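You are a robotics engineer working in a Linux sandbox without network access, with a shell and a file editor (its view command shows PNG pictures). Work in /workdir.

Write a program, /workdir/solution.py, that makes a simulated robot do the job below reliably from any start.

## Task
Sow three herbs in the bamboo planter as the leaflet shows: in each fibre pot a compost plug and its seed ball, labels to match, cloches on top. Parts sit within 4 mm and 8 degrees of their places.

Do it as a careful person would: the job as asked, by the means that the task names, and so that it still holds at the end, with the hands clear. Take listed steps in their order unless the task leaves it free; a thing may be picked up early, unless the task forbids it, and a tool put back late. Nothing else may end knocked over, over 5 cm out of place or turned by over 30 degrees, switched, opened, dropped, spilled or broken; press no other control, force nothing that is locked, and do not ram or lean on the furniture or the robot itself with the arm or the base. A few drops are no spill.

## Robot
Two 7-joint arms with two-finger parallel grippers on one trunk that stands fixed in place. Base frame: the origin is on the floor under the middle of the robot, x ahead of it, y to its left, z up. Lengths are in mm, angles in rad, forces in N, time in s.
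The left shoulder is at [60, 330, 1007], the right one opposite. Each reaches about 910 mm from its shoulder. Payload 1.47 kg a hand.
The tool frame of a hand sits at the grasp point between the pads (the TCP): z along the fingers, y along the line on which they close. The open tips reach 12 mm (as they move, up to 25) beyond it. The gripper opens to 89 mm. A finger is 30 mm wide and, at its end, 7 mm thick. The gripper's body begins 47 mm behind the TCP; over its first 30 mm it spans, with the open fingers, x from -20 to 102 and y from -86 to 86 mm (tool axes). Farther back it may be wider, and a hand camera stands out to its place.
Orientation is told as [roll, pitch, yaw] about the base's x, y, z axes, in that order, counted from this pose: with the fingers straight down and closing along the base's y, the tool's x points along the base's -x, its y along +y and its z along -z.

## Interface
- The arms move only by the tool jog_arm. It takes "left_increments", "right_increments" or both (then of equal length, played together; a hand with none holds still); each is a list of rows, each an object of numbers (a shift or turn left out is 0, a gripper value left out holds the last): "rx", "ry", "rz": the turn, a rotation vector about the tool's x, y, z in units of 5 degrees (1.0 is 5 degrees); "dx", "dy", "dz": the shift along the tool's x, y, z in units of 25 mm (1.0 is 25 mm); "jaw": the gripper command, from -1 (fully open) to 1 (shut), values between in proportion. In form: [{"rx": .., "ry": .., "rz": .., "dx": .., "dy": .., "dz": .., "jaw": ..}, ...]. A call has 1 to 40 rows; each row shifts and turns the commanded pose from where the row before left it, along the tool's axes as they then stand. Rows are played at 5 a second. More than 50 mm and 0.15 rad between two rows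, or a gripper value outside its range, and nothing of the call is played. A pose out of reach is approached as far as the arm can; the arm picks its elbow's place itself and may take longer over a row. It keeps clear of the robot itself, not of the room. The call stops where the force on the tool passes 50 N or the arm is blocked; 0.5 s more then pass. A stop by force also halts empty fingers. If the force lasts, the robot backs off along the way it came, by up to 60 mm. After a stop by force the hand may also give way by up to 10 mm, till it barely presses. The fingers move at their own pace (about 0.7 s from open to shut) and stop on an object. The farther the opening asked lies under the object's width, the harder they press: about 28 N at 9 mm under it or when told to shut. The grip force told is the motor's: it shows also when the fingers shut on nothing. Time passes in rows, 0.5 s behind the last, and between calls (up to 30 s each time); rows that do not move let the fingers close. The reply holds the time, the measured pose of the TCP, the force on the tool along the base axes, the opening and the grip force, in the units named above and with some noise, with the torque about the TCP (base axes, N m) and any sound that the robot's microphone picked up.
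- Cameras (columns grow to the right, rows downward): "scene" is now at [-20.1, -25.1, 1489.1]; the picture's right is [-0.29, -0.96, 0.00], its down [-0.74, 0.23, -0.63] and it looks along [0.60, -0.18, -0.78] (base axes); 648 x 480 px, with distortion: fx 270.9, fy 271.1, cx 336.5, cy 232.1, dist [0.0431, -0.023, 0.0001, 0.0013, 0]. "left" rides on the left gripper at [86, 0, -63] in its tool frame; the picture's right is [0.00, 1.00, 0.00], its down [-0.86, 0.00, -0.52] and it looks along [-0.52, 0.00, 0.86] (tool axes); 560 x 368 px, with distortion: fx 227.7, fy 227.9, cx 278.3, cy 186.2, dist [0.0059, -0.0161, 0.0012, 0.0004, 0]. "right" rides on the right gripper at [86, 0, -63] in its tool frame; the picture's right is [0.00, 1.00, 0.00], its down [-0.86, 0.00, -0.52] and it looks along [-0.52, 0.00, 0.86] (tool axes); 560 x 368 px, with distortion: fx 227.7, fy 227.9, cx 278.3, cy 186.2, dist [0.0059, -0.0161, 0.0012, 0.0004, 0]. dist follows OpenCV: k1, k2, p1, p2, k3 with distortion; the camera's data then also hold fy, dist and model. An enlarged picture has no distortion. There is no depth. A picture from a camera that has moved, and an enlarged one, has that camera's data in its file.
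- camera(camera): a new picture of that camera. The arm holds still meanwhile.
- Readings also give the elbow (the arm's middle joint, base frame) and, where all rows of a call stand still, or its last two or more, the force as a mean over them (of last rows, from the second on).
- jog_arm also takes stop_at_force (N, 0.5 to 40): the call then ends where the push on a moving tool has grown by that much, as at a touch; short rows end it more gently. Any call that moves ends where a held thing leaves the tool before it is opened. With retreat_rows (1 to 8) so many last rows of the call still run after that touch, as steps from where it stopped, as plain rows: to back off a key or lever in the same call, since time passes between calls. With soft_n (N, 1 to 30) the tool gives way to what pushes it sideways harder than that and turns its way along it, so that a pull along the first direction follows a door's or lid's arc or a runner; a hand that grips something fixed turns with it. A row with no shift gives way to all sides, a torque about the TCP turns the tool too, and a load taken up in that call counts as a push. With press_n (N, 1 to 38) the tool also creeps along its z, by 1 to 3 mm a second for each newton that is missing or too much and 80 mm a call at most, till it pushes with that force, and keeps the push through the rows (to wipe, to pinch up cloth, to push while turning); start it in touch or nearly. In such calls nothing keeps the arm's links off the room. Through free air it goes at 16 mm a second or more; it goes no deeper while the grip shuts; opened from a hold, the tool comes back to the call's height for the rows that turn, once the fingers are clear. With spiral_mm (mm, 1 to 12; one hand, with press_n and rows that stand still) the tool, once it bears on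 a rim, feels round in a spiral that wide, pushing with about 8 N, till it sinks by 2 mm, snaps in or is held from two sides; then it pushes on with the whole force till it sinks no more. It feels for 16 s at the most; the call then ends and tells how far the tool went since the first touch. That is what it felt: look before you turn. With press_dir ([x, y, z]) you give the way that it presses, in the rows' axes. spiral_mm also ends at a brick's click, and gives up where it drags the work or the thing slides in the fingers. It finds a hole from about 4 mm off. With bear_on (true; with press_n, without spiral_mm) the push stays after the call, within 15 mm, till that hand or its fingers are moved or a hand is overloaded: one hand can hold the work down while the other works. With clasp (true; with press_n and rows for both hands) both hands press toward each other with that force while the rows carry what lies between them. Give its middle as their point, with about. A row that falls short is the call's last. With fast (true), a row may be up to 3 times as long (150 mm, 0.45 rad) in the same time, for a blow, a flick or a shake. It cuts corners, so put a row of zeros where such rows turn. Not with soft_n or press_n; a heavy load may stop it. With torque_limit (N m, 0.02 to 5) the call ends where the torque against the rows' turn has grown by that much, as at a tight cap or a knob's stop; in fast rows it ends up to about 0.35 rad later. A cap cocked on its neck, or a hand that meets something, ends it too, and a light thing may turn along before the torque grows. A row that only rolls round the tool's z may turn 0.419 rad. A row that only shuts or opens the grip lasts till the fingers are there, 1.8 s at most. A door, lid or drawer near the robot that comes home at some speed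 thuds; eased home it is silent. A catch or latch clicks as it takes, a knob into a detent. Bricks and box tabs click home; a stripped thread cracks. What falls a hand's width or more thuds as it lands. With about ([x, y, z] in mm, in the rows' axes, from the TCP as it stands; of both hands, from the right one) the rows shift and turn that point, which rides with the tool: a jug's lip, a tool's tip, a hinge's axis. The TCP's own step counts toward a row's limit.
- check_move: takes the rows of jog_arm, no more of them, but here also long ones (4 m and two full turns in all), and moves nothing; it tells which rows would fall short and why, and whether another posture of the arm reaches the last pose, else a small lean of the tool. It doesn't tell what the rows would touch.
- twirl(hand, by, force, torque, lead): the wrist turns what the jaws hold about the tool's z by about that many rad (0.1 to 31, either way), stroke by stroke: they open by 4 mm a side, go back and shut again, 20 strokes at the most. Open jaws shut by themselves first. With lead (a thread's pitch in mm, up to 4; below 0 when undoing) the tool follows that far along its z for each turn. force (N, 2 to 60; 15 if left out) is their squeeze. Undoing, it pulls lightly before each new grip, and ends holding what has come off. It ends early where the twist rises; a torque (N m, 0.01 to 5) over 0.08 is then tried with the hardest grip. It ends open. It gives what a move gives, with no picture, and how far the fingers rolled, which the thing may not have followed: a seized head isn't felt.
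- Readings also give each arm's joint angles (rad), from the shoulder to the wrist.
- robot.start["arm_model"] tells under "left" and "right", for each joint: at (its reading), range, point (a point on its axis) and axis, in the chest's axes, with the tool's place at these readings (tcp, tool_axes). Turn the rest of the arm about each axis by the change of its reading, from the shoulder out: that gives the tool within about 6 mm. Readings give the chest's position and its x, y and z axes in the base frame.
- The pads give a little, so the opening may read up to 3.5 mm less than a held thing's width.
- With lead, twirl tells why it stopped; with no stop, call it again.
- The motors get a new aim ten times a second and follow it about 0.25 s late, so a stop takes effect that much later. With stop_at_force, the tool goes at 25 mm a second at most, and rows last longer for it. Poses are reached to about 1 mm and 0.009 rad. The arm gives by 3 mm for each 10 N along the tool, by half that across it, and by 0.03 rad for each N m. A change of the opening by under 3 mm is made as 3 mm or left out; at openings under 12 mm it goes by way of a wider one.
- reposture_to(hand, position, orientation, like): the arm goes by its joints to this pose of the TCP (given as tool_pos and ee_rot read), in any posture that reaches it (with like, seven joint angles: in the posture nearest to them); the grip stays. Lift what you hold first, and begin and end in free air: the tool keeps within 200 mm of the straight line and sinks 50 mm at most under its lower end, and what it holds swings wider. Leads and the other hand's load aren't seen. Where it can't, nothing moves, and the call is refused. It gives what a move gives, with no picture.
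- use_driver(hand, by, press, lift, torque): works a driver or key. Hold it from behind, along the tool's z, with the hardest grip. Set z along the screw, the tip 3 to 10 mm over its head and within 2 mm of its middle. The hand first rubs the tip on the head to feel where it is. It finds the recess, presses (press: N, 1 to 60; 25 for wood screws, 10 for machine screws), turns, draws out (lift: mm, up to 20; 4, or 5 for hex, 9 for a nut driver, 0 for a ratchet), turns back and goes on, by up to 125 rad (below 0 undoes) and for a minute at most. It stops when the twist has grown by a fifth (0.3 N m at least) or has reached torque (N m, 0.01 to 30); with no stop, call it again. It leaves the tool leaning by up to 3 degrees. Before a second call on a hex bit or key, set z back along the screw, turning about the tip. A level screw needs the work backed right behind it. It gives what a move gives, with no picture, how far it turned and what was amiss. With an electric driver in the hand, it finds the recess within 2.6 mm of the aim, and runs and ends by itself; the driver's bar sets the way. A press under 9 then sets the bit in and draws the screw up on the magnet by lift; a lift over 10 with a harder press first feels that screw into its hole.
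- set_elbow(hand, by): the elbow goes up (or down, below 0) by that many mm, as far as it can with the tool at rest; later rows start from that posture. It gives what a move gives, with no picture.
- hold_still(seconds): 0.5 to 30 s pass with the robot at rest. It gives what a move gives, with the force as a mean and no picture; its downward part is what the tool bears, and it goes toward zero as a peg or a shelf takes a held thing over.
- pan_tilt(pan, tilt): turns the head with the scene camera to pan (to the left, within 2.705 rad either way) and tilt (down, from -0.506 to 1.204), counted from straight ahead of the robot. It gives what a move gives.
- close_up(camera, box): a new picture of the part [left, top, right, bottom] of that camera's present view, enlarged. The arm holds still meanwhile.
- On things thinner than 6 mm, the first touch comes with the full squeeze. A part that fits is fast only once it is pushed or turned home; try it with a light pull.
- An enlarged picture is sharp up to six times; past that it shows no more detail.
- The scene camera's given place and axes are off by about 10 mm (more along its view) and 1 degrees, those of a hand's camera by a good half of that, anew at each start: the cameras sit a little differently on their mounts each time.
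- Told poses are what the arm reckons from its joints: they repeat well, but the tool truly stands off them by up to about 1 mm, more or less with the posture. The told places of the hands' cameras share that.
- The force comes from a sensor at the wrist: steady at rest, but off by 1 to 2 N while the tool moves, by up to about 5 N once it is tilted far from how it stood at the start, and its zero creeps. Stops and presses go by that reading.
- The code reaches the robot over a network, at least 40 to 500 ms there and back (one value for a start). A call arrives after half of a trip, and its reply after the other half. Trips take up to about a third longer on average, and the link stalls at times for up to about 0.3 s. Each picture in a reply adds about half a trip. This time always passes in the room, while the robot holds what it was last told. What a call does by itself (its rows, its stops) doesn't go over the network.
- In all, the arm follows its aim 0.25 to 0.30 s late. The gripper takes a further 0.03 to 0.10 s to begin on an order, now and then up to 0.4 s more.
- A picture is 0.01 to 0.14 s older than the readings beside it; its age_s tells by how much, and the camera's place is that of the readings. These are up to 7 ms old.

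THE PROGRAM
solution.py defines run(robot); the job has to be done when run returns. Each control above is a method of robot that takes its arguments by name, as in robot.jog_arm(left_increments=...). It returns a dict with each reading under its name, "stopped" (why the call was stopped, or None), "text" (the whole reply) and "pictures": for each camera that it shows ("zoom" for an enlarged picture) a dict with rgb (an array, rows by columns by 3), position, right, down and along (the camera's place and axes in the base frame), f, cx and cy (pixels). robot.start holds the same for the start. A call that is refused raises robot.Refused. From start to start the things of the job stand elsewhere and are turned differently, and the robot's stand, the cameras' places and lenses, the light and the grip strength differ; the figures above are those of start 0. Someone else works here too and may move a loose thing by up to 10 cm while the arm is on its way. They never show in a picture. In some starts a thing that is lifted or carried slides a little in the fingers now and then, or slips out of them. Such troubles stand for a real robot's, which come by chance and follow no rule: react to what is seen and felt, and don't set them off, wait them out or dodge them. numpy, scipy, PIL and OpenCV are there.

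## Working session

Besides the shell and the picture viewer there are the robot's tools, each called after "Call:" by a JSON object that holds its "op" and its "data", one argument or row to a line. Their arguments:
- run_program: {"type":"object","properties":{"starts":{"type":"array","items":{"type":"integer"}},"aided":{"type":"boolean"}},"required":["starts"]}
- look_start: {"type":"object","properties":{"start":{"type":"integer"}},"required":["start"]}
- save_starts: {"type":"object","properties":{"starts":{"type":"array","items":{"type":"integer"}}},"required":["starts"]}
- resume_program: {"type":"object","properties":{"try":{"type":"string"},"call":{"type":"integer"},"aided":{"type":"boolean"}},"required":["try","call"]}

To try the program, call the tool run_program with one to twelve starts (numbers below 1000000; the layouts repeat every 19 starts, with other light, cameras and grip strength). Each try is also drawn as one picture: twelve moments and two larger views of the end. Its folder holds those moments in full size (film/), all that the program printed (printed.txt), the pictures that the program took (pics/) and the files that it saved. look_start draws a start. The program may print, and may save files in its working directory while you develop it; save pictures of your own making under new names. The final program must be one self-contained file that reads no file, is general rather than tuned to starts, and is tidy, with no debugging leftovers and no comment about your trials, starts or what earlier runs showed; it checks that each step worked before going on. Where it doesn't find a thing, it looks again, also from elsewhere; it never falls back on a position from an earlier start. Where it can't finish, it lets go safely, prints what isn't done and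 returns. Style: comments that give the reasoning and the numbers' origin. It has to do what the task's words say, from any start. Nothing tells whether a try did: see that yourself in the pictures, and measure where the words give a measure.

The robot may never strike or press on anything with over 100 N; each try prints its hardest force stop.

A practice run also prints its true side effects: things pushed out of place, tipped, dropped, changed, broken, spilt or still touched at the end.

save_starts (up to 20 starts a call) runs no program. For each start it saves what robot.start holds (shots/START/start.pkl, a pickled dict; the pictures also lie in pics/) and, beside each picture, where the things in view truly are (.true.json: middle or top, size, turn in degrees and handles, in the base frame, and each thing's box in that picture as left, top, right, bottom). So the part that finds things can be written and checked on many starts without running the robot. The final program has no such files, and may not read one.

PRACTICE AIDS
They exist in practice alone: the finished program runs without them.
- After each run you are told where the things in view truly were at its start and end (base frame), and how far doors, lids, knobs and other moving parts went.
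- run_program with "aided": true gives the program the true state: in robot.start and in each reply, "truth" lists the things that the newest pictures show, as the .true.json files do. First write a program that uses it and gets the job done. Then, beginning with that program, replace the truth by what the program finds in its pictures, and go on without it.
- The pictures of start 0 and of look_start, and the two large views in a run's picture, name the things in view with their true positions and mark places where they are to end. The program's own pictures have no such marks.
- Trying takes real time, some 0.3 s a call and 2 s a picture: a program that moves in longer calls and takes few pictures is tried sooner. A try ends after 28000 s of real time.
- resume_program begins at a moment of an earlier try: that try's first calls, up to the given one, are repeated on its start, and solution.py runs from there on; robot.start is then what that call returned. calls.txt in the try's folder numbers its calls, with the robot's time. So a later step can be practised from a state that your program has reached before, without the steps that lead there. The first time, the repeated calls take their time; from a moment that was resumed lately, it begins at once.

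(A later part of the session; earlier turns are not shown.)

```bash
cd /workdir && cat src/e_job.py
```

```text
# ---------------------------------------------------------------------------- the table

STEPS = (Pot, Plug, Ball, Label, Cloche)  # the leaflet's order


def grid(corners, spacing):
    """Points all over the parallelogram with those four corners."""
    a, b = corners[1] - corners[0], corners[3] - corners[0]
    s, t = np.meshgrid(*[np.linspace(0, 1, int(np.linalg.norm(v) / spacing) + 2) for v in (a, b)])
    return corners[0] + s.reshape(-1, 1) * a + t.reshape(-1, 1) * b


class Table:
    """What is known to stand on the table."""

    def __init__(self, planter):
        self.planter = planter
        self.leaflet = None
        self.herbs = list(HERBS)
        self.parts = []
        self.block = None  # corners of the top of the block that holds the labels
        self.spots = []    # places that are known to be on the table

    @property
    def z(self):
        return self.planter.p[2] - PLANTER_HEIGHT

    def seat(self, kind, station):
        return self.planter @ upright(STATIONS[station], *kind.seat)

    def colour(self, kind, station):
        return self.herbs[station] if kind in (Ball, Label) else None

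    def like(self, kind, colour):
        return [p for p in self.parts if isinstance(p, kind) and p.colour is colour]

    def lacks(self, kind, colour):
        """How many such parts are not accounted for."""
        return (1 if colour else len(STATIONS)) - len(self.like(kind, colour))

    def placed(self, kind, station):
        return next((p for p in self.parts if isinstance(p, kind) and p.station == station), None)

    def candidates(self, kind, station):
        """The loose parts that may go to that station, or only those that lie in its way.  The
        nearest comes first, so that none stands under its path; a fallen one comes last, when
        there is more room round it."""
        parts = self.like(kind, self.colour(kind, station))
        loose = sorted((p for p in parts if p.station is None),
                       key=lambda p: (p.fallen, self.miss(p, station)))
        return [p for p in loose if self.miss(p, station) < 65.0] or loose

    def obstacles(self, without=()):
        clouds = [self.planter(grid(rectangle(PLANTER_HALF), 12.0))]
        clouds += [p.pose(p.body[::1 + len(p.body) // 60]) for p in self.parts if p not in without]
        if self.leaflet:
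            clouds.append(self.leaflet(grid(LEAFLET, 16.0)))
        if self.block is not None:
            clouds.append(grid(self.block, 10.0))
        return np.vstack(clouds)

    def note_layout(self):
        """What the parts tell as they are laid out: the labels show where their block is,
        and the table surely runs on between the pots and the plugs."""
        labels = [p.pose.p for p in self.parts if isinstance(p, Label)]
        if len(labels) > 1:
            frame = upright(*np.mean(labels, axis=0)[:2], self.z, bearing(labels[1] - labels[0]))
            self.block = frame(rectangle(BLOCK_HALF, BLOCK_HEIGHT))
        places = [p.pose.p for p in self.parts if isinstance(p, (Pot, Plug))]
        self.spots = [(a + b) / 2 for a, b in itertools.combinations_with_replacement(places, 2)]

    def free_spots(self, part):
        """The five spots with the most room, and with 60 mm round them at least."""
        points = self.obstacles([part])
        room = [np.linalg.norm((points - spot)[:, :2], axis=1).min() for spot in self.spots]
        return [self.spots[i] for i in np.argsort(room)[::-1][:5] if room[i] > 60.0]

    def uncluttered(self, view):
        """The picture without the known parts and without the leaflet's drawings of them."""
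        return view.without([p.pose(p.body) for p in self.parts]
                            + ([self.leaflet(LEAFLET)] if self.leaflet else []))

    def showing(self, part, view):
        """The picture without the pots and cloches that stand in front of that part."""
        def distance(other):
            return np.linalg.norm(other.middle - view.camera.p)

        return view.without([p.pose(p.body) for p in self.parts
                             if isinstance(p, (Pot, Cloche)) and distance(p) < distance(part)])

    def could_hold(self, part, pose):
        """Whether a part can really be there: in reach, on the table or on something low that
        stands there, and not inside the planter, whose wells and coloured dots look like parts."""
        middle = self.planter.inverse()(pose([0.0, 0.0, part.height / 2]))
        beside = (np.abs(middle[:2]) - PLANTER_HALF).max()
        over_table = pose(part.body)[:, 2].min() - self.z
        return (np.linalg.norm(pose.p - SHOULDER) < 1020.0
                and -6.0 < over_table < (18.0 if beside > 150.0 else 80.0)
                and (middle[2] > 0.0 or beside > 5.0))

    def notice(self, views, kind, colour):
        """Add the parts of one kind that these pictures show standing as they were laid out."""
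        part, level = kind(colour), np.r_[self.planter.p[:2], self.z + kind.stand]
        sightings = [(fit.match ** 4 * view.scale(fit.pose.p), fit.pose) for view in views
                     for fit in find_standing(view, part, level, 560.0)
                     if self.could_hold(part, fit.pose)]
        # A place counts by all the sightings near it, and the sharpest of those tells the pose.
        while sightings and self.lacks(kind, colour):
            near = np.array([[np.linalg.norm(a.p - b.p) < 20.0 for _, a in sightings]
                             for _, b in sightings])
            group = near[np.argmax(near @ [weight for weight, _ in sightings])]
            best = max((s for s, member in zip(sightings, group) if member), key=lambda s: s[0])
            self.parts.append(kind(colour, best[1]))
            sightings = [s for s, member in zip(sightings, group) if not member]

    def notice_stray(self, views, kind, colour, near):
        """Add one such part that these two pictures show, wherever and however it has come to
        rest.  Returns whether there was one."""
        part = kind(colour)
        for station in range(len(STATIONS)):
            if self.colour(kind, station) is colour and not self.placed(kind, station) \
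                    and self.try_seat(views, part, station):
                self.parts.append(part)
                return True
        views = [self.uncluttered(view) for view in views]
        shapes = [kind(colour)] + ([FlatLabel(colour)] if kind is Label else [])
        found = [(fit, part) for part in shapes
                 for z in (self.z + part.stand / 2, self.planter.p[2])
                 for fit in find_stray(views, part, np.r_[near[:2], z], 320.0)
                 if self.could_hold(part, fit.pose)]
        if found:
            fit, part = max(found, key=lambda pair: pair[0].match)
            part.pose, part.stray = self.at_rest(part, fit.pose), True
            self.parts.append(part)
        return bool(found)

    def at_rest(self, part, pose):
        """A pose that was measured from afar, set right on the level that the part rests on."""
        for tilt in (0.0, part.lying):
            if tilt is not None and abs(pose.tilt - tilt) < STRAIGHT and type(part) is not Label:
                pose = part.laid(pose([0.0, 0.0, part.height / 2]), bearing(pose.R[:, 2]), tilt)
        gaps = np.array([self.z, self.z + part.stand, self.planter.p[2]]) \
            - pose(part.body)[:, 2].min()
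        gap = min(gaps, key=abs)
        return pose.shifted(gap * UP) if abs(gap) < 6.0 else pose

    def try_seat(self, views, part, station):
        """Measure the part at that station; returns whether it shows there.  It counts as in
        place within 3 mm and 6 degrees, which leaves the rest of the task's 4 mm and 8 degrees
        for the error of measuring.  A slot leaves a label less play than that, and what lies
        deep in a pot cannot be taken out again."""
        seat, part.sunk = self.seat(part, station), part.buried
        moves = freedom(4, 4, 0.5, 0.4 * part.lean)
        fit = max((part.fit(views, seat.shifted(by), moves, 5.0)
                   for by in [np.zeros(3), *circle(3.0, 0.0, 5)]), key=lambda fit: fit.match)
        if fit.match < part.least_seated or fit.seen < 0.3:
            return False
        part.pose = fit.pose
        limit = 4.5 if isinstance(part, Label) else 3.0
        if part.holder or self.miss(part, station) < limit and fit.pose.tilt < 6.0:
            part.station = station
        part.stray = part.station is None
        return True

    def miss(self, part, station):
        return float(np.linalg.norm((part.middle - self.seat(part, station).p)[:2]))

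    def move_planter(self, pose):
        shift = pose @ self.planter.inverse()
        for part in self.parts:
            if part.station is not None:
                part.pose = shift @ part.pose
        self.planter = pose


# ---------------------------------------------------------------------------- the job

@dataclass
class Plan:
    grip: Pose
    take: Stance
    put: Stance
    seats: bool  # whether it ends in the planter rather than on a free spot


class Sower:
    # Where the hand looks from: x, y and z in the planter's frame, heading against the
    # planter's, pitch.  Each shows the planter and, beyond it, one side of the table.  The
    # four headings and the two pitches set the camera's mount apart from the planter's place.
    LOOKOUTS = ((0, -70, 176, 90, 0), (-110, -30, 190, 180, 20), (0, -50, 226, 270, 25),
                (20, -50, 200, 340, 0))

    def __init__(self, robot):
        self.robot = robot
        self.arm = Arm(robot)
        self.table = None

    # ---- finding things

    def lookouts(self):
        planter = self.table.planter
        stances = [Stance(planter([x, y, z]), planter.yaw + heading, pitch)
                   for x, y, z, heading, pitch in self.LOOKOUTS]
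        return [Stance(s.p, s.outward + np.clip(s.heading - s.outward, 35.0, 325.0), s.pitch)
                for s in stances]

    def look_from_head(self):
        """The head's pictures and the planter in them.  The head turns if it is not in view."""
        ahead = np.array([600.0, -100.0, TABLE_Z + PLANTER_HEIGHT])
        for pan in (None, -0.3, 0.2, -0.8):
            if pan is not None:
                self.robot.pan_tilt(pan=pan, tilt=0.85)
            wide = View(self.robot.camera(camera="scene")["pictures"]["scene"])
            near = View(close_up(self.robot, "scene", wide, ahead + [0, -100, 0], 1000.0))
            fit = find_planter(near, ahead, 500.0) or find_planter(wide, ahead, 500.0)
            if fit:
                return wide, near, fit.pose
        raise Setback("the planter is nowhere to be seen")

    def survey(self):
        """Find the planter, calibrate the hand camera on it, and find everything else."""
        arm = self.arm
        arm.take_home_posture()
        wide, near, rough = self.look_from_head()
        table = self.table = Table(upright(*rough.p[:2], TABLE_Z + PLANTER_HEIGHT, rough.yaw))
        table.leaflet = find_leaflet(wide, rough)
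        sightings, close, around = [], [], []
        for stance in self.lookouts():
            self.travel(stance, margin=40.0)
            view = arm.look(table.planter.p, 360.0)
            fit = find_planter(view, table.planter.p, 220.0)
            if fit:
                fit = fit_outline([view], planter_outline(True), fit.pose, freedom(5, 5, 5, 1, 1),
                                  (1.5, 1.0, 1.0))
                sightings.append((view.told, view.told.inverse() @ fit.pose))
                close.append(view)
            around.append(arm.look())
        if len(sightings) < 3:
            raise Setback("the hand camera does not find the planter")
        mount, planter, misfit = solve_mount(sightings)
        if misfit.max() > 5.0:
            raise Setback("the planter moved while it was being measured")

        arm.mount, table.planter = mount, planter
        for view in close + around:
            view.camera = view.told @ mount
        for view in (wide, near):
            view.camera = planter @ rough.inverse() @ view.told
        arm.gains = white_balance(close[0], planter)
        near.rebalance(white_balance(near, planter))
        for view in close + around:
            view.rebalance(arm.gains)
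        table.leaflet = find_leaflet(wide, planter)
        table.herbs = next(filter(None, (read_herbs(v, planter) for v in close)), table.herbs)
        views = [table.uncluttered(view) for view in [near] + around]
        for kind in STEPS:
            for colour in HERBS if kind in (Ball, Label) else (None,):
                table.notice(views, kind, colour)
        table.note_layout()

    def search(self, kind, colour, near):
        """Look for the parts of that kind that are not accounted for: from two sides over the
        place near which one was last, then from the lookouts."""
        table = self.table
        stances = []
        for heading in table.planter.yaw + np.array([180.0, 90.0, 270.0]):
            # 190 mm up and 50 mm back, the fingers leave that place in the picture's middle.
            place = np.r_[near[:2], table.z + 190.0] + turn("z", heading) @ [50.0, 0.0, 0.0]
            stances.append(Stance(place, heading, 20.0))
        for stance in stances + self.lookouts():
            pair = [stance.aside(-35.0), stance.aside(35.0)]
            if any(s.spare_reach() < 5.0 or self.room(s, FULL_OPENING, table.obstacles()) < 15.0
                   for s in pair):
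                continue
            views = []
            try:
                for outlook in pair:
                    self.travel(outlook, margin=60.0)  # the lost part may stand on the planter
                    self.arm.set_jaws(FULL_OPENING)
                    views.append(self.arm.look())
            except NoWay:
                continue
            while table.lacks(kind, colour) and table.notice_stray(views, kind, colour, stance.p):
                pass
            if not table.lacks(kind, colour):
                return

    def watch_planter(self, view):
        """Take the planter's place from this picture.  That takes out the error of the arm's
        posture, and follows the planter if it has been pushed."""
        table = self.table
        empty = all(p.station is None for p in table.parts)
        fit = fit_outline([table.uncluttered(view)], planter_outline(empty), table.planter,
                          freedom(2, 2, yaw=1), (5, 3, 1.5, 1))
        if fit.match < 0.5:
            fit = find_planter(self.arm.look(), table.planter.p, 280.0, empty)
        if fit is None:
            raise Setback("the planter is not where it was")
        table.move_planter(upright(*fit.pose.p[:2], table.planter.p[2], fit.pose.yaw))

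    # ---- planning

    @staticmethod
    def ways(start, goal):
        """Ways up, across and down, the lowest and shortest first.  Some bow towards the
        shoulder, which leads round the leaflet and keeps a high way within reach.  The last
< truncated lines 309-394 >
...f, part, station):
        """A fallen part is first stood up on a free spot; a label cannot stand, and goes straight
        to its slot.  If it lies awkwardly for that, it is laid down again across the arm's way."""
        seat = [self.table.seat(part, station).shifted(part.drop * UP)]
        if not part.fallen:
            pitches = sorted(range(-25 if part.pose.tilt > STRAIGHT else 0, 60, 5), key=abs)
            return self.best_plan(part, [part.grip(pitch) for pitch in pitches], seat, station)
        spots = self.table.free_spots(part)
        across = [part.laid(spot, bearing(spot - SHOULDER) + 90.0, part.lying) for spot in spots]
        across = [p.shifted((self.table.z - p(part.body)[:, 2].min()) * UP) for p in across]
        best = (seat, station) if isinstance(part, Label) else ([upright(*s) for s in spots], None)
        choices = [(part.holds[0], *best)] + [(height, across, None) for height in part.holds]
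        plans = (self.best_plan(part, [part.righting_grip(pitch, height)
                                       for pitch in range(-105, 106, 5)], goals, place)
                 for height, goals, place in choices)
        return next(filter(None, plans), None)

    # ---- taking and putting

    def take(self, part, grip, heading):
        """Look at the part from just over it until it shows where it is expected, grip it and
        lift it clear."""
        arm = self.arm
        arm.set_jaws(part.jaws[0])
        grasp = self.stance_for(part.straightened(), grip, heading)
        hover = 17.0 + part.pose(part.body)[:, 2].max() - lowest(grasp.pose, hand_boxes(part.width))
        slanting = []
        # A second look, from the side, tells how a stray part rests and how a label is turned.
        if isinstance(part, Label) or part.stray:
            points = self.table.obstacles()
            sides = [grasp.raised(hover).aside(by) for by in (-60.0, 60.0)]
            self.travel(max(sides, key=lambda side: min(
                side.spare_reach(), self.room(side, arm.opening, points))))
            slanting.append(self.table.showing(part, arm.look(part.middle, 170.0)))
        for _ in range(6):
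            self.travel(grasp.raised(hover))
            view = self.table.showing(part, arm.look(part.middle, 150.0))
            fit = part.locate([view] + slanting, part.pose, 8.0)
            if fit.match < part.least_match:
                raise Setback(f"the {part} is not where it was")
            part.pose, before = fit.pose, grasp
            heading = min(part.headings(part.pose), key=lambda h: abs(wrap(h - before.heading)))
            grasp = self.stance_for(part.straightened(), grip, heading)
            if np.linalg.norm(grasp.p - before.p) + 0.2 * abs(grasp.heading - before.heading) < 1.5:
                break
        else:
            raise Setback(f"the {part} does not stay still")

        arm.move(grasp, pace=6.0, touch=4.0)
        # The grip on a flat label is meant to end on what it lies on.
        if arm.tool.p[2] > grasp.p[2] + (8.0 if isinstance(part, FlatLabel) else 4.5):
            raise Setback(f"the fingers met something on the way down to the {part}")
        if isinstance(part, Pot):
            arm.set_jaws(62.0)  # a short last stroke does not hit the thin wall
        arm.set_jaws(part.jaws[1])
        if not arm.holds_something() or arm.opening > part.width + 5.0:
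            arm.set_jaws(part.jaws[0])
            raise Setback(f"the fingers did not close on the {part}")
        arm.load, arm.source = part, arm.stance
        arm.grip = arm.tool.inverse() @ grasp.pose @ grip
        part.sunk, part.held = 0.0, True
        if not arm.move(arm.stance.raised(34.0), pace=12.0):
            raise Setback(f"the {part} did not come up with the hand")

    def measure_load(self, view):
        """The pads keep the part between them, but it may have slid or turned there."""
        arm, part = self.arm, self.arm.load
        expected = arm.tool @ arm.grip
        across = arm.tool.R[:, 1]
        ahead, zero = np.cross(across, UP), np.zeros(3)
        sink = 0.3 if isinstance(part, Label) else 2.0  # seen edge on, a label shows no size
        moves = [np.r_[3.0 * ahead, zero], np.r_[3.0 * across, zero], np.r_[sink * UP, zero]]
        if not isinstance(part, Ball):
            moves.append(np.r_[zero, 3.0 * across])
        if isinstance(part, (Label, Plug)):  # a plug may lie along one pad with its taper
            moves.append(np.r_[zero, (3.0 if isinstance(part, Plug) else 0.5) * ahead])
        fit = max((part.fit([view], expected, moves, reach, part.pinch) for reach in (3.0, 10.0)),
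                  key=lambda fit: fit.match)
        if fit.match < 0.5:
            raise Setback(f"the {part} is not in the fingers as it should be")
        # Half hidden by the fingers, a round part is measured to some 1 mm along the line of
        # sight.  A smaller change than twice that says less than the look before the grip.
        shift = fit.pose.p - expected.p
        steady = np.hypot(shift @ ahead, shift[2]) < 2.0 and not isinstance(part, Label)
        part.pose = expected.shifted((shift @ across) * across) if steady else fit.pose
        arm.grip = arm.tool.inverse() @ part.pose

    def target(self, part, station):
        """The pose to bring the part to.  A plug or a ball has at least 1.4 mm of play in what
        takes it; 1 mm of that is used to make up for the miss of that part."""
        seat = self.table.seat(part, station)
        if part.holder is None:
            return seat
        miss = (self.table.placed(part.holder, station).middle - seat.p) * [1.0, 1.0, 0.0]
        return seat.shifted(miss * max(0.0, 1.0 - 1.0 / (np.linalg.norm(miss) + 1e-6)))

    def line_up(self, part, station, heading, aside):
        """Hold the part just over its way in, by a picture that shows both it and the planter.
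        Returns the stance that would seat it."""
        arm, table = self.arm, self.table
        label, lift = isinstance(part, Label), part.entry + 7.0
        last = None
        for _ in range(4):
            target = self.target(part, station).shifted(aside * table.planter.R[:, 1])
            heading = min(part.headings(target), key=lambda h: abs(wrap(h - heading)))
            seated = self.stance_for(target, arm.grip, heading)
            # A label would hide its slot from the camera, so it is held back for the picture.
            back = turn("z", heading) @ [16.0 if label else 0.0, 0.0, 0.0]
            outlook = Stance(seated.p + back + lift * UP, heading, seated.pitch)
            if last and np.linalg.norm(outlook.pose(arm.grip.p) - last.pose(arm.grip.p)) < 2.5:
                break
            self.travel(outlook)
            last = outlook
            view = arm.look(target.p + (lift + 8.0) * UP, 210.0)
            self.measure_load(view)
            self.watch_planter(view)
        else:
            raise Setback(f"the {part} does not stay still")
        if label:
            arm.settle_at(seated.raised(lift), 0.35, arm.grip.p, table.planter.R[:, 1])
        else:
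            arm.settle_at(seated.raised(lift), 0.7, arm.grip.p, np.eye(3)[:2])
        return seated

    def put(self, part, station, heading):
        """Lower the part into its place until it touches down, and let it go."""
        arm = self.arm
        # A label has 0.8 mm of play in its slot: if it lands beside it, feel to either side.
        for aside in (0.0, 0.0, 0.7, -0.7, 1.4, -1.4):
            seated = self.line_up(part, station, heading, aside)
            goal = seated.raised(part.drop)
            if not arm.move(goal, pace=4.0, touch=3.0) and isinstance(part, Label) \
                    and arm.tool.p[2] < seated.p[2] + part.entry - 3.5:
                arm.move(goal, pace=4.0, touch=8.0)  # its point is in, and rubs on the slot's end
            if arm.tool.p[2] < goal.p[2] + 8.0:  # on any rim it would have stopped far higher
                break
            arm.move(seated.raised(part.entry + 7.0), pace=12.0)
        else:
            raise Setback(f"the {part} does not go into its place")
        self.release(part, self.table.seat(part, station))

    def set_down(self, part, stance):
        """Lower the part onto a free spot until it touches the table, and let it go."""
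        arm = self.arm
        self.travel(stance.raised(34.0))
        arm.move(stance.raised(-4.0), pace=4.0, touch=3.0)
        self.release(part, self.table.at_rest(part, arm.tool @ arm.grip))

    def release(self, part, pose):
        arm = self.arm
        arm.load, part.held, part.pose = None, False, pose
        arm.set_jaws(part.jaws[2])
        clear = pose(part.body)[:, 2].max() + 20.0 - lowest(arm.tool, hand_boxes(arm.opening))
        arm.move(arm.stance.raised(max(clear, 45.0)), pace=15.0)

    def centre(self, part, station):
        """A plug may bounce aside as it lands, or as its ball does.  The fingertips fit into the
        pot beside the plug's hollow; they press on the plug lightly and slide it."""
        arm, outlook = self.arm, self.arm.stance
        opening = 20.0 if isinstance(part, Ball) else 12.0
        top = self.table.seat(Plug, station)([0.0, 0.0, Plug().height])
        way = (top - part.middle) * [1.0, 1.0, 0.0]
        # Half of the way lies on either side of the middle, which keeps them off the pot's wall.
        start = Stance(top - way / 2 + fingertip(opening) * UP, outlook.heading)
        arm.set_jaws(opening)
        arm.settle_at(start.raised(20.0))
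        arm.move(start.raised(-4.0), pace=4.0, touch=2.0)
        arm.slide(way, 4.0)
        arm.move(arm.stance.raised(20.0), outlook, pace=12.0)
        arm.set_jaws(part.jaws[2])

    def inspect(self, part, station):
        """Measure the part in its place, and centre it if it lies in a pot and is off.  A plug
        is held to 1.8 mm, since its ball has 1.4 mm of play in it."""
        limit = {Plug: 1.8, Ball: 2.8}.get(type(part), np.inf)
        for corrections_left in (3, 2, 1, 0):
            view = self.arm.look(part.middle, 210.0)
            self.watch_planter(view)
            if not self.table.try_seat([view], part, station):
                raise Setback(f"the {part} is not in its place")
            if self.table.miss(part, station) < limit or not corrections_left:
                return
            self.centre(part, station)

    def let_go(self):
        """After a setback: return what the hand holds to where it was taken, and rise clear."""
        arm, part = self.arm, self.arm.load
        if part is not None:
            try:
                if arm.holds_something():
                    self.travel(arm.source.raised(34.0))
                    arm.move(arm.source, pace=4.0, touch=3.0)
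            except Setback:
                if arm.holds_something():  # no way back: set it down on what is under it
                    foot = (arm.tool @ arm.grip).p[2]
                    arm.load = None
                    arm.move(arm.stance.raised(self.table.z - foot), pace=4.0, touch=3.0)
            arm.load = None
            arm.set_jaws(part.jaws[2])
        if self.table and arm.tool.p[2] < self.table.z + 150.0:
            arm.move(arm.stance.raised(self.table.z + 150.0 - arm.tool.p[2]), pace=15.0)

    def unflip(self):
        """A steep pitch can take the wrist through its straight pose, onto a branch that does
        not reach the whole table.  The way back by the joints starts over the leaflet's height."""
        arm = self.arm
        if arm.wrist_flipped:
            high = arm.stance.raised(self.table.z + 330.0 - arm.tool.p[2])
            arm.move(Stance(high.p + 0.15 * (SHOULDER - high.p) * [1.0, 1.0, 0.0],
                            high.heading, high.pitch))
            if arm.tool.p[2] > self.table.z + 250.0:
                arm.take_home_posture()

    def fill(self, kind, station):
        """Bring a part of that kind to the station, in six attempts at most."""
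        table = self.table
        colour, last_seen = table.colour(kind, station), None
        for _ in range(6):
            part = None
            try:
                self.unflip()
                if table.lacks(kind, colour):
                    self.search(kind, colour, self.arm.tool.p if last_seen is None else last_seen)
                if table.placed(kind, station):
                    return
                plans = ((p, self.plan(p, station)) for p in table.candidates(kind, station))
                part, plan = next((pair for pair in plans if pair[1]), (None, None))
                if part is None:
                    print(f"The hand finds no {kind(colour)} that it can get at.")
                    return
                self.take(part, plan.grip, plan.take.heading)
                if not plan.seats:
                    self.set_down(part, plan.put)
                    continue
                self.put(part, station, plan.put.heading)
                self.inspect(part, station)
                if part.station == station:
                    return
            except Setback as setback:
                print(f"Station {station + 1}: {setback}.")
                self.let_go()
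                if part is not None:
                    table.parts.remove(part)
                    last_seen = self.arm.tool.p

    def sow(self):
        for attempts_left in (2, 1, 0):
            try:
                self.survey()
                break
            except Setback:
                if not attempts_left:
                    raise
        table = self.table
        for kind in STEPS:
            # The far station first, so that nothing is carried over what is already there.
            source = [p.pose.p for p in table.parts if isinstance(p, kind)] or [table.planter.p]
            order = (0, 1, 2) if table.planter.inverse()(np.mean(source, axis=0))[0] > 0 \
                else (2, 1, 0)
            for station in order * 2:  # a part that was hemmed in may be free the second time
                if not table.placed(kind, station):
                    self.fill(kind, station)
            if not all(table.placed(kind, station) for station in order):
                break  # the next step would cover up what is missing
        self.unflip()
        self.travel(self.lookouts()[1])

    def report(self):
        for kind in STEPS:
            for station in range(len(STATIONS)):
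                part = self.table and self.table.placed(kind, station)
                if not part:
                    print(f"Not done: the {kind.name} at station {station + 1}.")
                elif self.table.miss(part, station) > 4.0:
                    print(f"Not done: the {part} at station {station + 1} sits "
                          f"{self.table.miss(part, station):.1f} mm off its place.")


def run(robot):
    sower = Sower(robot)
    try:
        park_left_arm(robot)
        sower.sow()
    except (Setback, robot.Refused) as reason:
        print(f"Giving up: {reason}")
        sower.let_go()
    sower.report()
```

```bash
cd /workdir && sed -n 303,400p src/e_job.py; cat debug.py; cat sm.py; cat x_sab.py; cat exp.sh; cat build.sh; cat dl.py; cat ed.py
```

```text
    # ---- planning

    @staticmethod
    def ways(start, goal):
        """Ways up, across and down, the lowest and shortest first.  Some bow towards the
        shoulder, which leads round the leaflet and keeps a high way within reach.  The last
        ones slope, for an end at which the arm cannot reach the other end's height."""
        low, high = sorted((start.p[2], goal.p[2]))
        heights = [*np.arange(high, high + 200.0, 10.0), *np.arange(low, high, 20.0)]
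        for z, bow in sorted(itertools.product(heights, (0.0, 80.0, 160.0)),
                             key=lambda way: (way[0] < high, 3.0 * abs(way[0] - high) + way[1])):
            up, over = (end.raised(max(z - end.p[2], 0.0)) for end in (start, goal))
            middle = (up.p + over.p) / 2
            middle += bow * unit((SHOULDER - middle) * [1.0, 1.0, 0.0])
            heading, pitch = (up.heading + over.heading) / 2, (up.pitch + over.pitch) / 2
            yield up, Stance(middle, heading, pitch), over

    def travel(self, goal, margin=12.0):
        """Go there by the first way that clears everything by margin, or else by the most."""
        arm, start = self.arm, self.arm.stance
        if np.linalg.norm(goal.p - start.p) + 2 * abs(goal.heading - start.heading) > 12.0:
            bodies = [(Pose(np.zeros(3)), hand_boxes(arm.opening))]
            if arm.load:
                bodies.append((arm.grip, [(arm.load.body.min(axis=0), arm.load.body.max(axis=0))]))
            points = self.table.obstacles([arm.load])
            most, best = 5.0, None
            for up, middle, over in self.ways(start, goal):
                steps = up.steps_to(middle, 20.0) + middle.steps_to(over, 20.0)
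                if min(step.spare_reach() for step in steps) < 0.0:
                    continue
                room = min(clearance(step.pose @ place, boxes, points)
                           for step in [up] + steps for place, boxes in bodies)
                if room > most + 1.0:
                    most, best = room, (up, up, middle, over, over, goal)
                if most > margin:
                    break
            if best is None:
                raise NoWay("there is no free way")
            if not arm.move(*best, pace=30.0 if arm.load else 40.0):
                raise Setback("the hand was stopped on its way")
        arm.settle_at(goal, 1.5)

    def room(self, stance, opening, points):
        """How far the hand keeps from those points and, but for its fingertips, from the table.
        That counts fourfold, since its height is known much better than the places of things."""
        boxes = hand_boxes(opening)
        return min(clearance(stance.pose, boxes, points),
                   4.0 * (lowest(stance.pose, boxes[2:]) - self.table.z))

    @staticmethod
    def stance_for(pose, grip, heading):
        """The stance at which a part that is held with that grip has that pose."""
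        axis = turn("z", -heading) @ pose.R[:, 2]
        pitch = np.degrees(np.arctan2(grip.R[0, 2], -grip.R[2, 2]) + np.arctan2(axis[0], axis[2]))
        return Stance(pose.p - hand_axes(heading, pitch) @ grip.p, heading, float(pitch))

    def best_stance(self, part, pose, grip, opening, carry, points):
        """(cost, stance) of the best heading to hold the part there and to raise it to the
        height carry.  With the camera over the planter's far end the hand sees along all of it."""
        options = []
        for heading in part.headings(pose):
            stance = self.stance_for(pose, grip, heading)
            both = stance, stance.raised(max(carry - pose.p[2], 0.0))
            if min(s.spare_reach() for s in both) < 10.0 or not -38.0 < stance.pitch < 66.0:
                continue
            room = min(self.room(s, opening, points) for s in both)
            if room > 1.0:
                swing = abs(wrap(heading - self.table.planter.yaw - 180.0))
                cost = 4.0 * max(0.0, 12.0 - room) + 0.25 * abs(stance.pitch) + 0.05 * swing
                options.append((cost, stance))
        return min(options, key=lambda option: option[0], default=(np.inf, None))

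    def best_plan(self, part, grips, goals, station=None):
        """The cheapest way to bring the part to one of the goals with one of the grips, or None.
        The hand pitches only as far as the reach, the neighbours or the part's tilt call for."""
        table, source = self.table, part.straightened()
        at_source = table.obstacles([part])
        # The fingers end just over the pot that takes a plug or a ball.
        inside = part.holder and station is not None
        at_goal = table.obstacles([part] + [p for p in table.parts
                                            if inside and p.station == station])
        carry = table.planter.p[2] + (95.0 if isinstance(part, (Cloche, Label)) else 50.0)
        least, plan = np.inf, None
        for grip in grips:
            first, take = self.best_stance(part, source, grip, part.jaws[0], carry, at_source)
            for goal in goals if first < least else []:
                second, put = self.best_stance(part, goal, grip, part.jaws[2], carry, at_goal)
                if first + second < least:
                    least, plan = first + second, Plan(grip, take, put, station is not None)
        return plan

    def plan(self, part, station):
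        """A fallen part is first stood up on a free spot; a label cannot stand, and goes straight
        to its slot.  If it lies awkwardly for that, it is laid down again across the arm's way."""
        seat = [self.table.seat(part, station).shifted(part.drop * UP)]
        if not part.fallen:
            pitches = sorted(range(-25 if part.pose.tilt > STRAIGHT else 0, 60, 5), key=abs)
            return self.best_plan(part, [part.grip(pitch) for pitch in pitches], seat, station)


# ---- development layer (not part of the final program)
import pickle as _pickle, time as _time, traceback as _tb, builtins as _b
np.set_printoptions(precision=2, suppress=True, linewidth=200)
_LOG=open('log.txt','w'); _S={'n':0,'calls':0,'truth':[],'t':0,'tag':''}
def _log(*a): _LOG.write(f"[{_S['calls']} {_S['t']:.0f}s] "+' '.join(str(x) for x in a)+'\n'); _LOG.flush()
def print(*a): _log('PRINT',*a); _b.print(*a)
class _R:
    def __init__(s,r): s.r=r; s.start=r.start; s.Refused=r.Refused
    def __getattr__(s,k):
        f=getattr(s.r,k)
        def g(**kw):
            assert _S['calls']<900,'dev cap'
            rep=f(**kw); _S['calls']+=1; _S['t']=rep.get('time',_S['t'])
            if rep.get('truth'): _S['truth']=rep['truth']
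            if k in('camera','close_up'):
                pic=dict(list(rep['pictures'].values())[0]); pic['png']=cv2.imencode('.png',pic.pop('rgb')[...,::-1])[1]; _S['n']+=1
                w=_S['w']; a=w.arm; P=lambda p:None if p is None else (p.p,p.R)
                _pickle.dump(dict(pic=pic,cam=kw['camera'],truth=rep.get('truth'),pose=P(a.tool),width=a.opening,mount=P(a.mount),gains=a.gains,grip=P(a.grip) if a.load else None,planter=P(w.table.planter) if w.table else None,leaflet=P(w.table.leaflet) if w.table else None,
                    parts=[(type(p).__name__,p.colour and p.colour.__name__,P(p.pose),p.station,p.sunk,p is a.load) for p in w.table.parts] if w.table else []),open(f"{_S['n']:03d}_{_S['tag']}.pkl",'wb'))
            else:
                ex=[l[:160] for l in rep['text'].split('\n') if not l.startswith(('left','right','time','chest','head'))]
                if ex: _log('   reply',ex,rep.get('right_tool_pos'),rep.get('right_force'),rep.get('right_grip_width'))
                _S['rep']=rep
            return rep
        return g
def _wrap(cls,name,post):
    f=getattr(cls,name)
    def g(self,*a,**k):
        old=_S['tag']
        if name in('line_up','inspect'): _S['tag']=f"{type(a[0]).__name__}{a[1]}_{name}"
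        if name=='take': _S['tag']=f"{type(a[0]).__name__}_take"
        if name in('search','survey'): _S['tag']=name
        try: r=f(self,*a,**k); post(self,r,*a,**k)
        finally: _S['tag']=old
        return r
    setattr(cls,name,g)
def _truth(key,near):
    T=[t for t in _S['truth'] if key in t['name']]
    if not T: return ''
    t=min(T,key=lambda t:np.linalg.norm(near-t['centre'])); return f"| est-true {near-t['centre']} tilt {t['tilt']}"
def _mv(s,r,*goals,**k):
    g=goals[-1]; e=s.tool.p-g.p; w=Rotation.from_matrix(s.tool.R@g.pose.R.T).as_rotvec(degrees=True); rep=_S['rep']
    _log('  move',g.p.round(1),round(g.heading),round(g.pitch,1),'top',round(max(x.p[2] for x in goals)),k,'err',e.round(1),w.round(1),'q',np.round(rep['right_joint angles'],1),'F',rep['right_force'],s.opening,s.squeeze,'' if r else 'STOPPED')
_wrap(Arm,'move',_mv)
_wrap(Arm,'set_jaws',lambda s,r,o:_log('  jaws',o,s.opening,s.squeeze))
_pf=Part.fit
def _fit(s,view,start,moves,reach,pivot=None):
    f=_pf(s,view,start,moves,reach,pivot)
    if s.pose is not None and (type(s) is not Label or pivot) and 'inspect' not in _S['tag']: _log('  fit',_S['n'],s,f'm {f.match:.2f} seen {f.seen:.2f} d',(f.pose.p-start.p)@_S['w'].table.planter.R,f'tilt {f.pose.tilt:.1f}',_truth(s.name,f.pose([0,0,s.height/2])))
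    return f
Part.fit=_fit
_wrap(Label,'locate',lambda s,f,v,p,r:s.pose is not None and _log('  fit',_S['n'],s,f'm {f.match:.2f} d',f.pose.p-p.p,f'tilt {f.pose.tilt:.1f} yaw {f.pose.yaw:.1f}',_truth(s.name,f.pose([0,0,s.height/2]))))
_wrap(Table,'try_seat',lambda s,r,v,p,st:_log('  SEAT',_S['n'],p,st,r,*([(s.seat(p,st).inverse()(p.middle))[:2],round(p.pose.tilt,1)] if r else [])))
_wrap(Table,'move_planter',lambda s,r,*a:_log('  planter',s.planter.p,round(s.planter.yaw,2)))
_wrap(Table,'notice_stray',lambda s,r,*a:_log('STRAY',r,*([s.parts[-1],type(s.parts[-1]).__name__,s.parts[-1].pose.p,round(s.parts[-1].pose.tilt),s.parts[-1].station,_truth(s.parts[-1].name,s.parts[-1].middle)] if r else [])))
_wrap(Sower,'survey',lambda s,r:_log('SURVEY',len(s.table.parts),s.table.planter.p,round(s.table.planter.yaw,1),'mount',s.arm.mount.p,Rotation.from_matrix(s.arm.mount.R).as_rotvec(degrees=True),[h.__name__ for h in s.table.herbs],s.table.leaflet and s.table.leaflet.p,[(str(p),p.pose.p.round().tolist()) for p in s.table.parts]))
_sm=solve_mount
def solve_mount(x):
    r=_sm(x); _log('misfit',r[2]); return r
_wrap(Sower,'search',lambda s,r,*a:None)
_wrap(Sower,'plan',lambda s,r,p,st:_log('PLAN',p,st,p.pose.p.round(),type(p).__name__,'tilt',round(p.pose.tilt),*(['take',round(r.take.heading),round(r.take.pitch),'put',round(r.put.heading),round(r.put.pitch),r.put.p.round(),r.seats] if r else ['none'])))
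_wrap(Sower,'take',lambda s,r,*a:None)
_wrap(Sower,'line_up',lambda s,r,*a:None)
_wrap(Sower,'inspect',lambda s,r,p,st:_log('INSPECT',p,st,round(s.table.miss(p,st),2),(s.table.seat(p,st).inverse()(p.middle))[:2],round(p.pose.tilt,1)))
_init=Sower.__init__
def _i(s,r): _S['w']=s; _init(s,r)
Sower.__init__=_i
_run=run
def run(robot):
    try: _run(_R(robot))
    except Exception: _log(_tb.format_exc()); raise
    _log('END cpu',_time.process_time())
"compact summary of a run's logs"
import sys,glob,re
for d in sorted(glob.glob(f'runs/{sys.argv[1]}_*')):
    L=open(d+'/log.txt').read().split('\n'); worst={}; ev=[]
    for l in L:
        m=re.search(r'INSPECT (?:red |yellow |blue )?(\D+) (\d) ([\d.]+) \[.*\] ([\d.]+)',l)
        if m: worst.setdefault(m[1].split()[-1],{})[m[2]]=(float(m[3]),float(m[4]))
        c=l[1:].split(' ')[0]
        if 'PRINT' in l and 'Not done: the' not in l or 'sits' in l: ev.append(c+':'+re.sub(r'.*PRINT (Station )?','',l).replace('the ','')[:48])
        if 'SABOT' in l: ev.append(c+':SAB')
        if 'STRAY True' in l: ev.append(c+':'+re.sub(r'\.\d+','',re.sub(r'.*STRAY True .*?([A-Z])',r'\1',l,count=1)).split('|')[0].replace('None','').strip())
        if 'Trace' in l: ev.append('CRASH')
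    n=re.search(r'SURVEY (\d+)','\n'.join(L)); cen=sum('SEAT' in a and 'True' in a and 'INSPECT' not in b and 'SEAT' not in b and 'STRAY' not in b for a,b in zip(L,L[1:]))
    print(d[9:],'n',n and n[1],' '.join(f"{k}:{max(a for a,_ in v.values()):.1f}/{max(b for _,b in v.values()):.0f}" for k,v in worst.items()),'centre',cen,'notdone',sum('Not done' in l for l in L))
    out=[]
    for e in ev:
        if e.split(':',1)[-1] not in [o.split(':',1)[-1] for o in out[-3:]]: out.append(e)
    if out: print('     ',' | '.join(out[:30]))

# dev only: let go of a part in mid-air, to exercise the recovery
import random as _rnd
class _RS(_R):
    def jog_arm(s,**kw):
        w=_S.get('w'); rows=kw.get('right_increments'); load=w and w.arm.load
        if load and rows and len(rows)>7 and len(kw)==1 and _SAB.get(load.name,0)>0 and not getattr(w,'_relay',0) and not load.stray:
            _SAB[load.name]-=1; k=min(_RNG.randint(_LO,_HI),len(rows)-4)
            rows=[dict(r) for r in rows[:k+2]]; rows[k]['jaw']=float(1-2*load.jaws[0]/89)
            _R.__getattr__(s,'jog_arm')(right_increments=rows+[{}]*3)
            _log('SABOTAGE',load,k)
            return _R.__getattr__(s,'jog_arm')(right_increments=[{'jaw':float(1-2*load.jaws[1]/89)}])
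        return _R.__getattr__(s,'jog_arm')(**kw)
def run(robot):
    global _RNG
    _RNG=_rnd.Random(_SEED+int(robot.start['right_tool_pos'][0]*10))
    r=_RS(robot)
    try:
        if 'restore' in globals():
            w=restore(r); w.survey=lambda:None
            try: w.sow(_KINDS) if 0 else w.sow()
            except Setback as e: print('Giving up',e); w.let_go()
            w.report()
        else: _run(r)
    except _Done: pass
    except Exception: _log(_tb.format_exc()); raise
class _Done(Exception): pass
_fill=Sower.fill
def _f(s,kind,st):
    if kind.name==_STOP: raise _Done
    _fill(s,kind,st)
Sower.fill=_f
def print(*a): _log('PRINT',*a)
cat src/[a-z]_*.py debug.py $1 > solution.py; python -c "import ast;ast.parse(open('solution.py').read())"
cat src/[a-z]_*.py > solution.py
[ "$1" = dev ] && cat debug.py >> solution.py
python -c "import ast;ast.parse(open('solution.py').read())"; wc -l solution.py
"helpers for runs made with debug.py"
from dv import *
from show import tile
import lib
def PP(t): return None if t is None else Pose(*t)
def dview(f):
    d=load(f); v=View(d['pic'],PP(d['mount']) if d['cam']=='right' else None,d['gains'] if d['cam']=='right' else 1.0)
    if d['cam']=='right':
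        for b in hand_boxes(d['width'])[:6]: v.hide(PP(d['pose'])(box_corners(*b)),2.0)
    ps=[]
    for k,c,p,st,sunk,held in d['parts']:
        q=getattr(lib,k)(c and getattr(lib,c),PP(p)); q.station=st; q.sunk=sunk; q.held=held
        if held: q.pose=PP(d['pose'])@PP(d['grip'])
        ps.append(q)
    d['P']=ps; return d,v
def pics(run,*pats): return [f for p in pats for f in sorted(glob.glob(f'runs/{run}/{p}.pkl'))]
def overlay(f,s=1.5):
    d,v=dview(f); im=draw(v,lambda v,p:[],None,s=s)
    if d['planter']: draw(v,planter_outline(False),PP(d['planter']),im,s,(255,255,0))
    for p in d['P']:
        if v.sees(p.middle[None])[0] or p.held: draw(v,p.outline,p.pose,im,s,(0,0,255) if p.held else (0,255,0))
    cv2.putText(im,f.split('/')[-1][:-4],(2,16),0,.6,(255,0,255),2); return im
if __name__=='__main__':
    fs=pics(sys.argv[1],*[(p.zfill(3)+'_*' if p.isdigit() else p) for p in sys.argv[2:]]); tile([overlay(f) for f in fs[:12]],'m0.png',3 if len(fs)>4 else 2,600 if len(fs)>4 else 840)
A,B,C,D,E=['/workdir/src/'+n+'.py' for n in('a_head','b_view','c_parts','d_arm','e_job')]
def sub(f,a,b):
    s=open(f).read(); assert s.count(a)==1,(f,a,s.count(a)); open(f,'w').write(s.replace(a,b))
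def between(f,a,b,new):
    s=open(f).read(); i=s.index(a); j=s.index(b,i); open(f,'w').write(s[:i]+new+s[j:])
```

```bash
cd /workdir && ls runs | tail -20; ls runs/038_start14 | head -20; python sm.py 038
```

```text
035_start1
035_start14
035_start4
035_start7
035_start9
036_start19
037_start21
037_start22
037_start24
037_start25
037_start26
037_start27
037_start28
037_start31
037_start35
037_start37
038_start14
038_start4
038_start7
038_start9
001_survey.pkl
002_survey.pkl
003_survey.pkl
004_survey.pkl
005_survey.pkl
006_survey.pkl
007_survey.pkl
008_survey.pkl
009_survey.pkl
010_survey.pkl
011_Pot_take.pkl
012_search.pkl
013_search.pkl
014_Pot_take.pkl
015_Pot_take.pkl
016_Pot2_line_up.pkl
017_Pot2_inspect.pkl
018_Pot_take.pkl
019_Pot_take.pkl
020_Pot1_line_up.pkl
start14 n 15 pot:0.9/0 plug:1.6/1 ball:2.4/0 label:1.3/2 cloche:2.6/2 centre 2 notdone 0
      20:3: fibre pot is not where it was. | 26:Pot [659  34 738] 0 | 190:SAB | 191:1: red label slipped out of fingers. | 197:FlatLabel [ 682 -313  739] 90 | 199:1: hand was stopped on its way. | 223:FlatLabel [ 682 -313   739] 90 | 250:SAB | 251:2: yellow label slipped out of fingers. | 257:Label [ 689 -426  746] 0 | 313:2: yellow label does not go into its place. | 322:Label [ 689 -425  746] 1 | 380:Label [ 689 -426   746] 1 | 431:Label [ 689 -426  746] 0 | 473:2: yellow label does not go into its place. | 482:Label [ 689 -427  746] 0 | 548:SAB | 549:3: blue label slipped out of fingers. | 555:FlatLabel [ 642 -348  739] 65 | 577:3: planter is not where it was. | 586:FlatLabel [360 -67 739] 90 | 606:FlatLabel [361 -67 739] 90 | 657:FlatLabel [ 682 -314  739] 90 | 659:1: hand was stopped on its way. | 684:FlatLabel [ 682 -313  739] 90 | 704:FlatLabel [ 682 -314   739] 90 | 712:1: hand did not get to its place. | 732:Label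 [ 689 -427  746] 0 | 773:FlatLabel [291  -6 739] 90 | 799:SAB
start4 n 15 pot:0.4/0 plug:1.4/1 ball:1.2/0 label:0.5/1 cloche:0.3/1 centre 1 notdone 3
      165:SAB | 166:1: red label slipped out of fingers. | 172:Label [ 645 -406   745] 4 | 200:2: yellow label slipped out of fingers. | 206:FlatLabel [ 682 -420.    738] 90 | 225:FlatLabel [ 527 -335  754] 99 | 249:2: hand was stopped on its way. | 261:FlatLabel [ 352 -137  738] 90 | 306:2: yellow label is not in its place. | 311:Label [ 693 -163  745] 1 1 | 322:SAB | 323:3: blue label slipped out of fingers. | 329:FlatLabel [ 651 -356  738] 64 | 340:3: fingers did not close on blue label. | 346:FlatLabel [ 650 -351  738] 90 | 352:3: fingers met something on way down to blue lab | 384:FlatLabel [ 650 -351   738] 90 | 411:FlatLabel [ 651 -351   738] 90 | 424:FlatLabel [ 651 -351  738] 90 | 430:3: fingers met something on way down to blue lab | 449:FlatLabel [ 650 -351  738] 90 | 476:SAB | 478:1: cloche slipped out of fingers. | 523:Cloche [ 746  -454  737] 0 | 596:2: cloche slipped out of fingers. | 619:The hand finds no cloche that it can get at.
start7 n 15 pot:1.4/0 plug:0.7/1 ball:1.8/0 label:1.7/2 cloche:1.4/1 centre 2 notdone 0
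      19:3: fibre pot is not where it was. | 25:Pot [510 -18 739] 0 | 178:SAB | 179:1: red label slipped out of fingers. | 185:Label [ 606 -399  747] 3 | 213:2: yellow label slipped out of fingers. | 219:Label [ 643  -430  747] 5 | 248:SAB | 249:3: blue label slipped out of fingers. | 255:FlatLabel [ 598 -351  740] 59 | 266:3: fingers did not close on blue label. | 272:FlatLabel [ 597 -352  740] 60 | 289:FlatLabel [ 583 -356.    774] 90 | 321:3: blue label is not in its place. | 326:Label [ 731 -269  747] 2 2 | 333:SAB | 335:1: cloche slipped out of fingers. | 342:Cloche [ 819 -325  739] 0 | 369:2: cloche slipped out of fingers. | 376:Cloche [ 732 -466  739] 0 | 399:SAB | 401:3: cloche slipped out of fingers. | 408:Cloche [ 850  -496  739] 0
start9 n 15 pot:1.0/0 plug:1.1/1 ball:0.9/0 label:0.6/0 cloche:1.2/1 centre 1 notdone 3
      26:3: fibre pot is not in fingers as it should be. | 35:Pot [ 503 -100  739 ] 0 | 81:3: compost plug is not where it was. | 87:Plug [ 411 -107   739 ] 0 | 133:1: compost plug slipped out of fingers. | 141:Plug [314 -63 754] 80 | 222:SAB | 223:1: red label slipped out of fingers. | 229:Label [ 603 -393  747] 7 | 262:2: yellow label slipped out of fingers. | 268:FlatLabel [ 686 -342  798 ] 129 | 268:The hand finds no yellow label that it can get a | 279:SAB | 280:3: blue label slipped out of fingers. | 286:FlatLabel [ 640 -311  741] 61 | 297:3: fingers did not close on blue label. | 303:FlatLabel [ 640 -310  741] 61 | 320:FlatLabel [ 640 -310   741] 61 | 375:2: fingers met something on way down to yellow l | 381:Label [ 654 -358  739] 7 | 386:2: yellow label is not where it was. | 392:Label [ 661 -351  773] 7 | 402:Label [ 662 -351  773] 6 | 412:Label [ 652 -359  739] 1 | 417:2: yellow label is not where it was. | 423:Label [ 654.   -359  739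] 3 | 434:FlatLabel [ 637 -310  740] 64 | 445:3: fingers did not close on blue label. | 451:FlatLabel [ 632 -306  740] 66 | 469:FlatLabel [ 630 -304  740] 67
```

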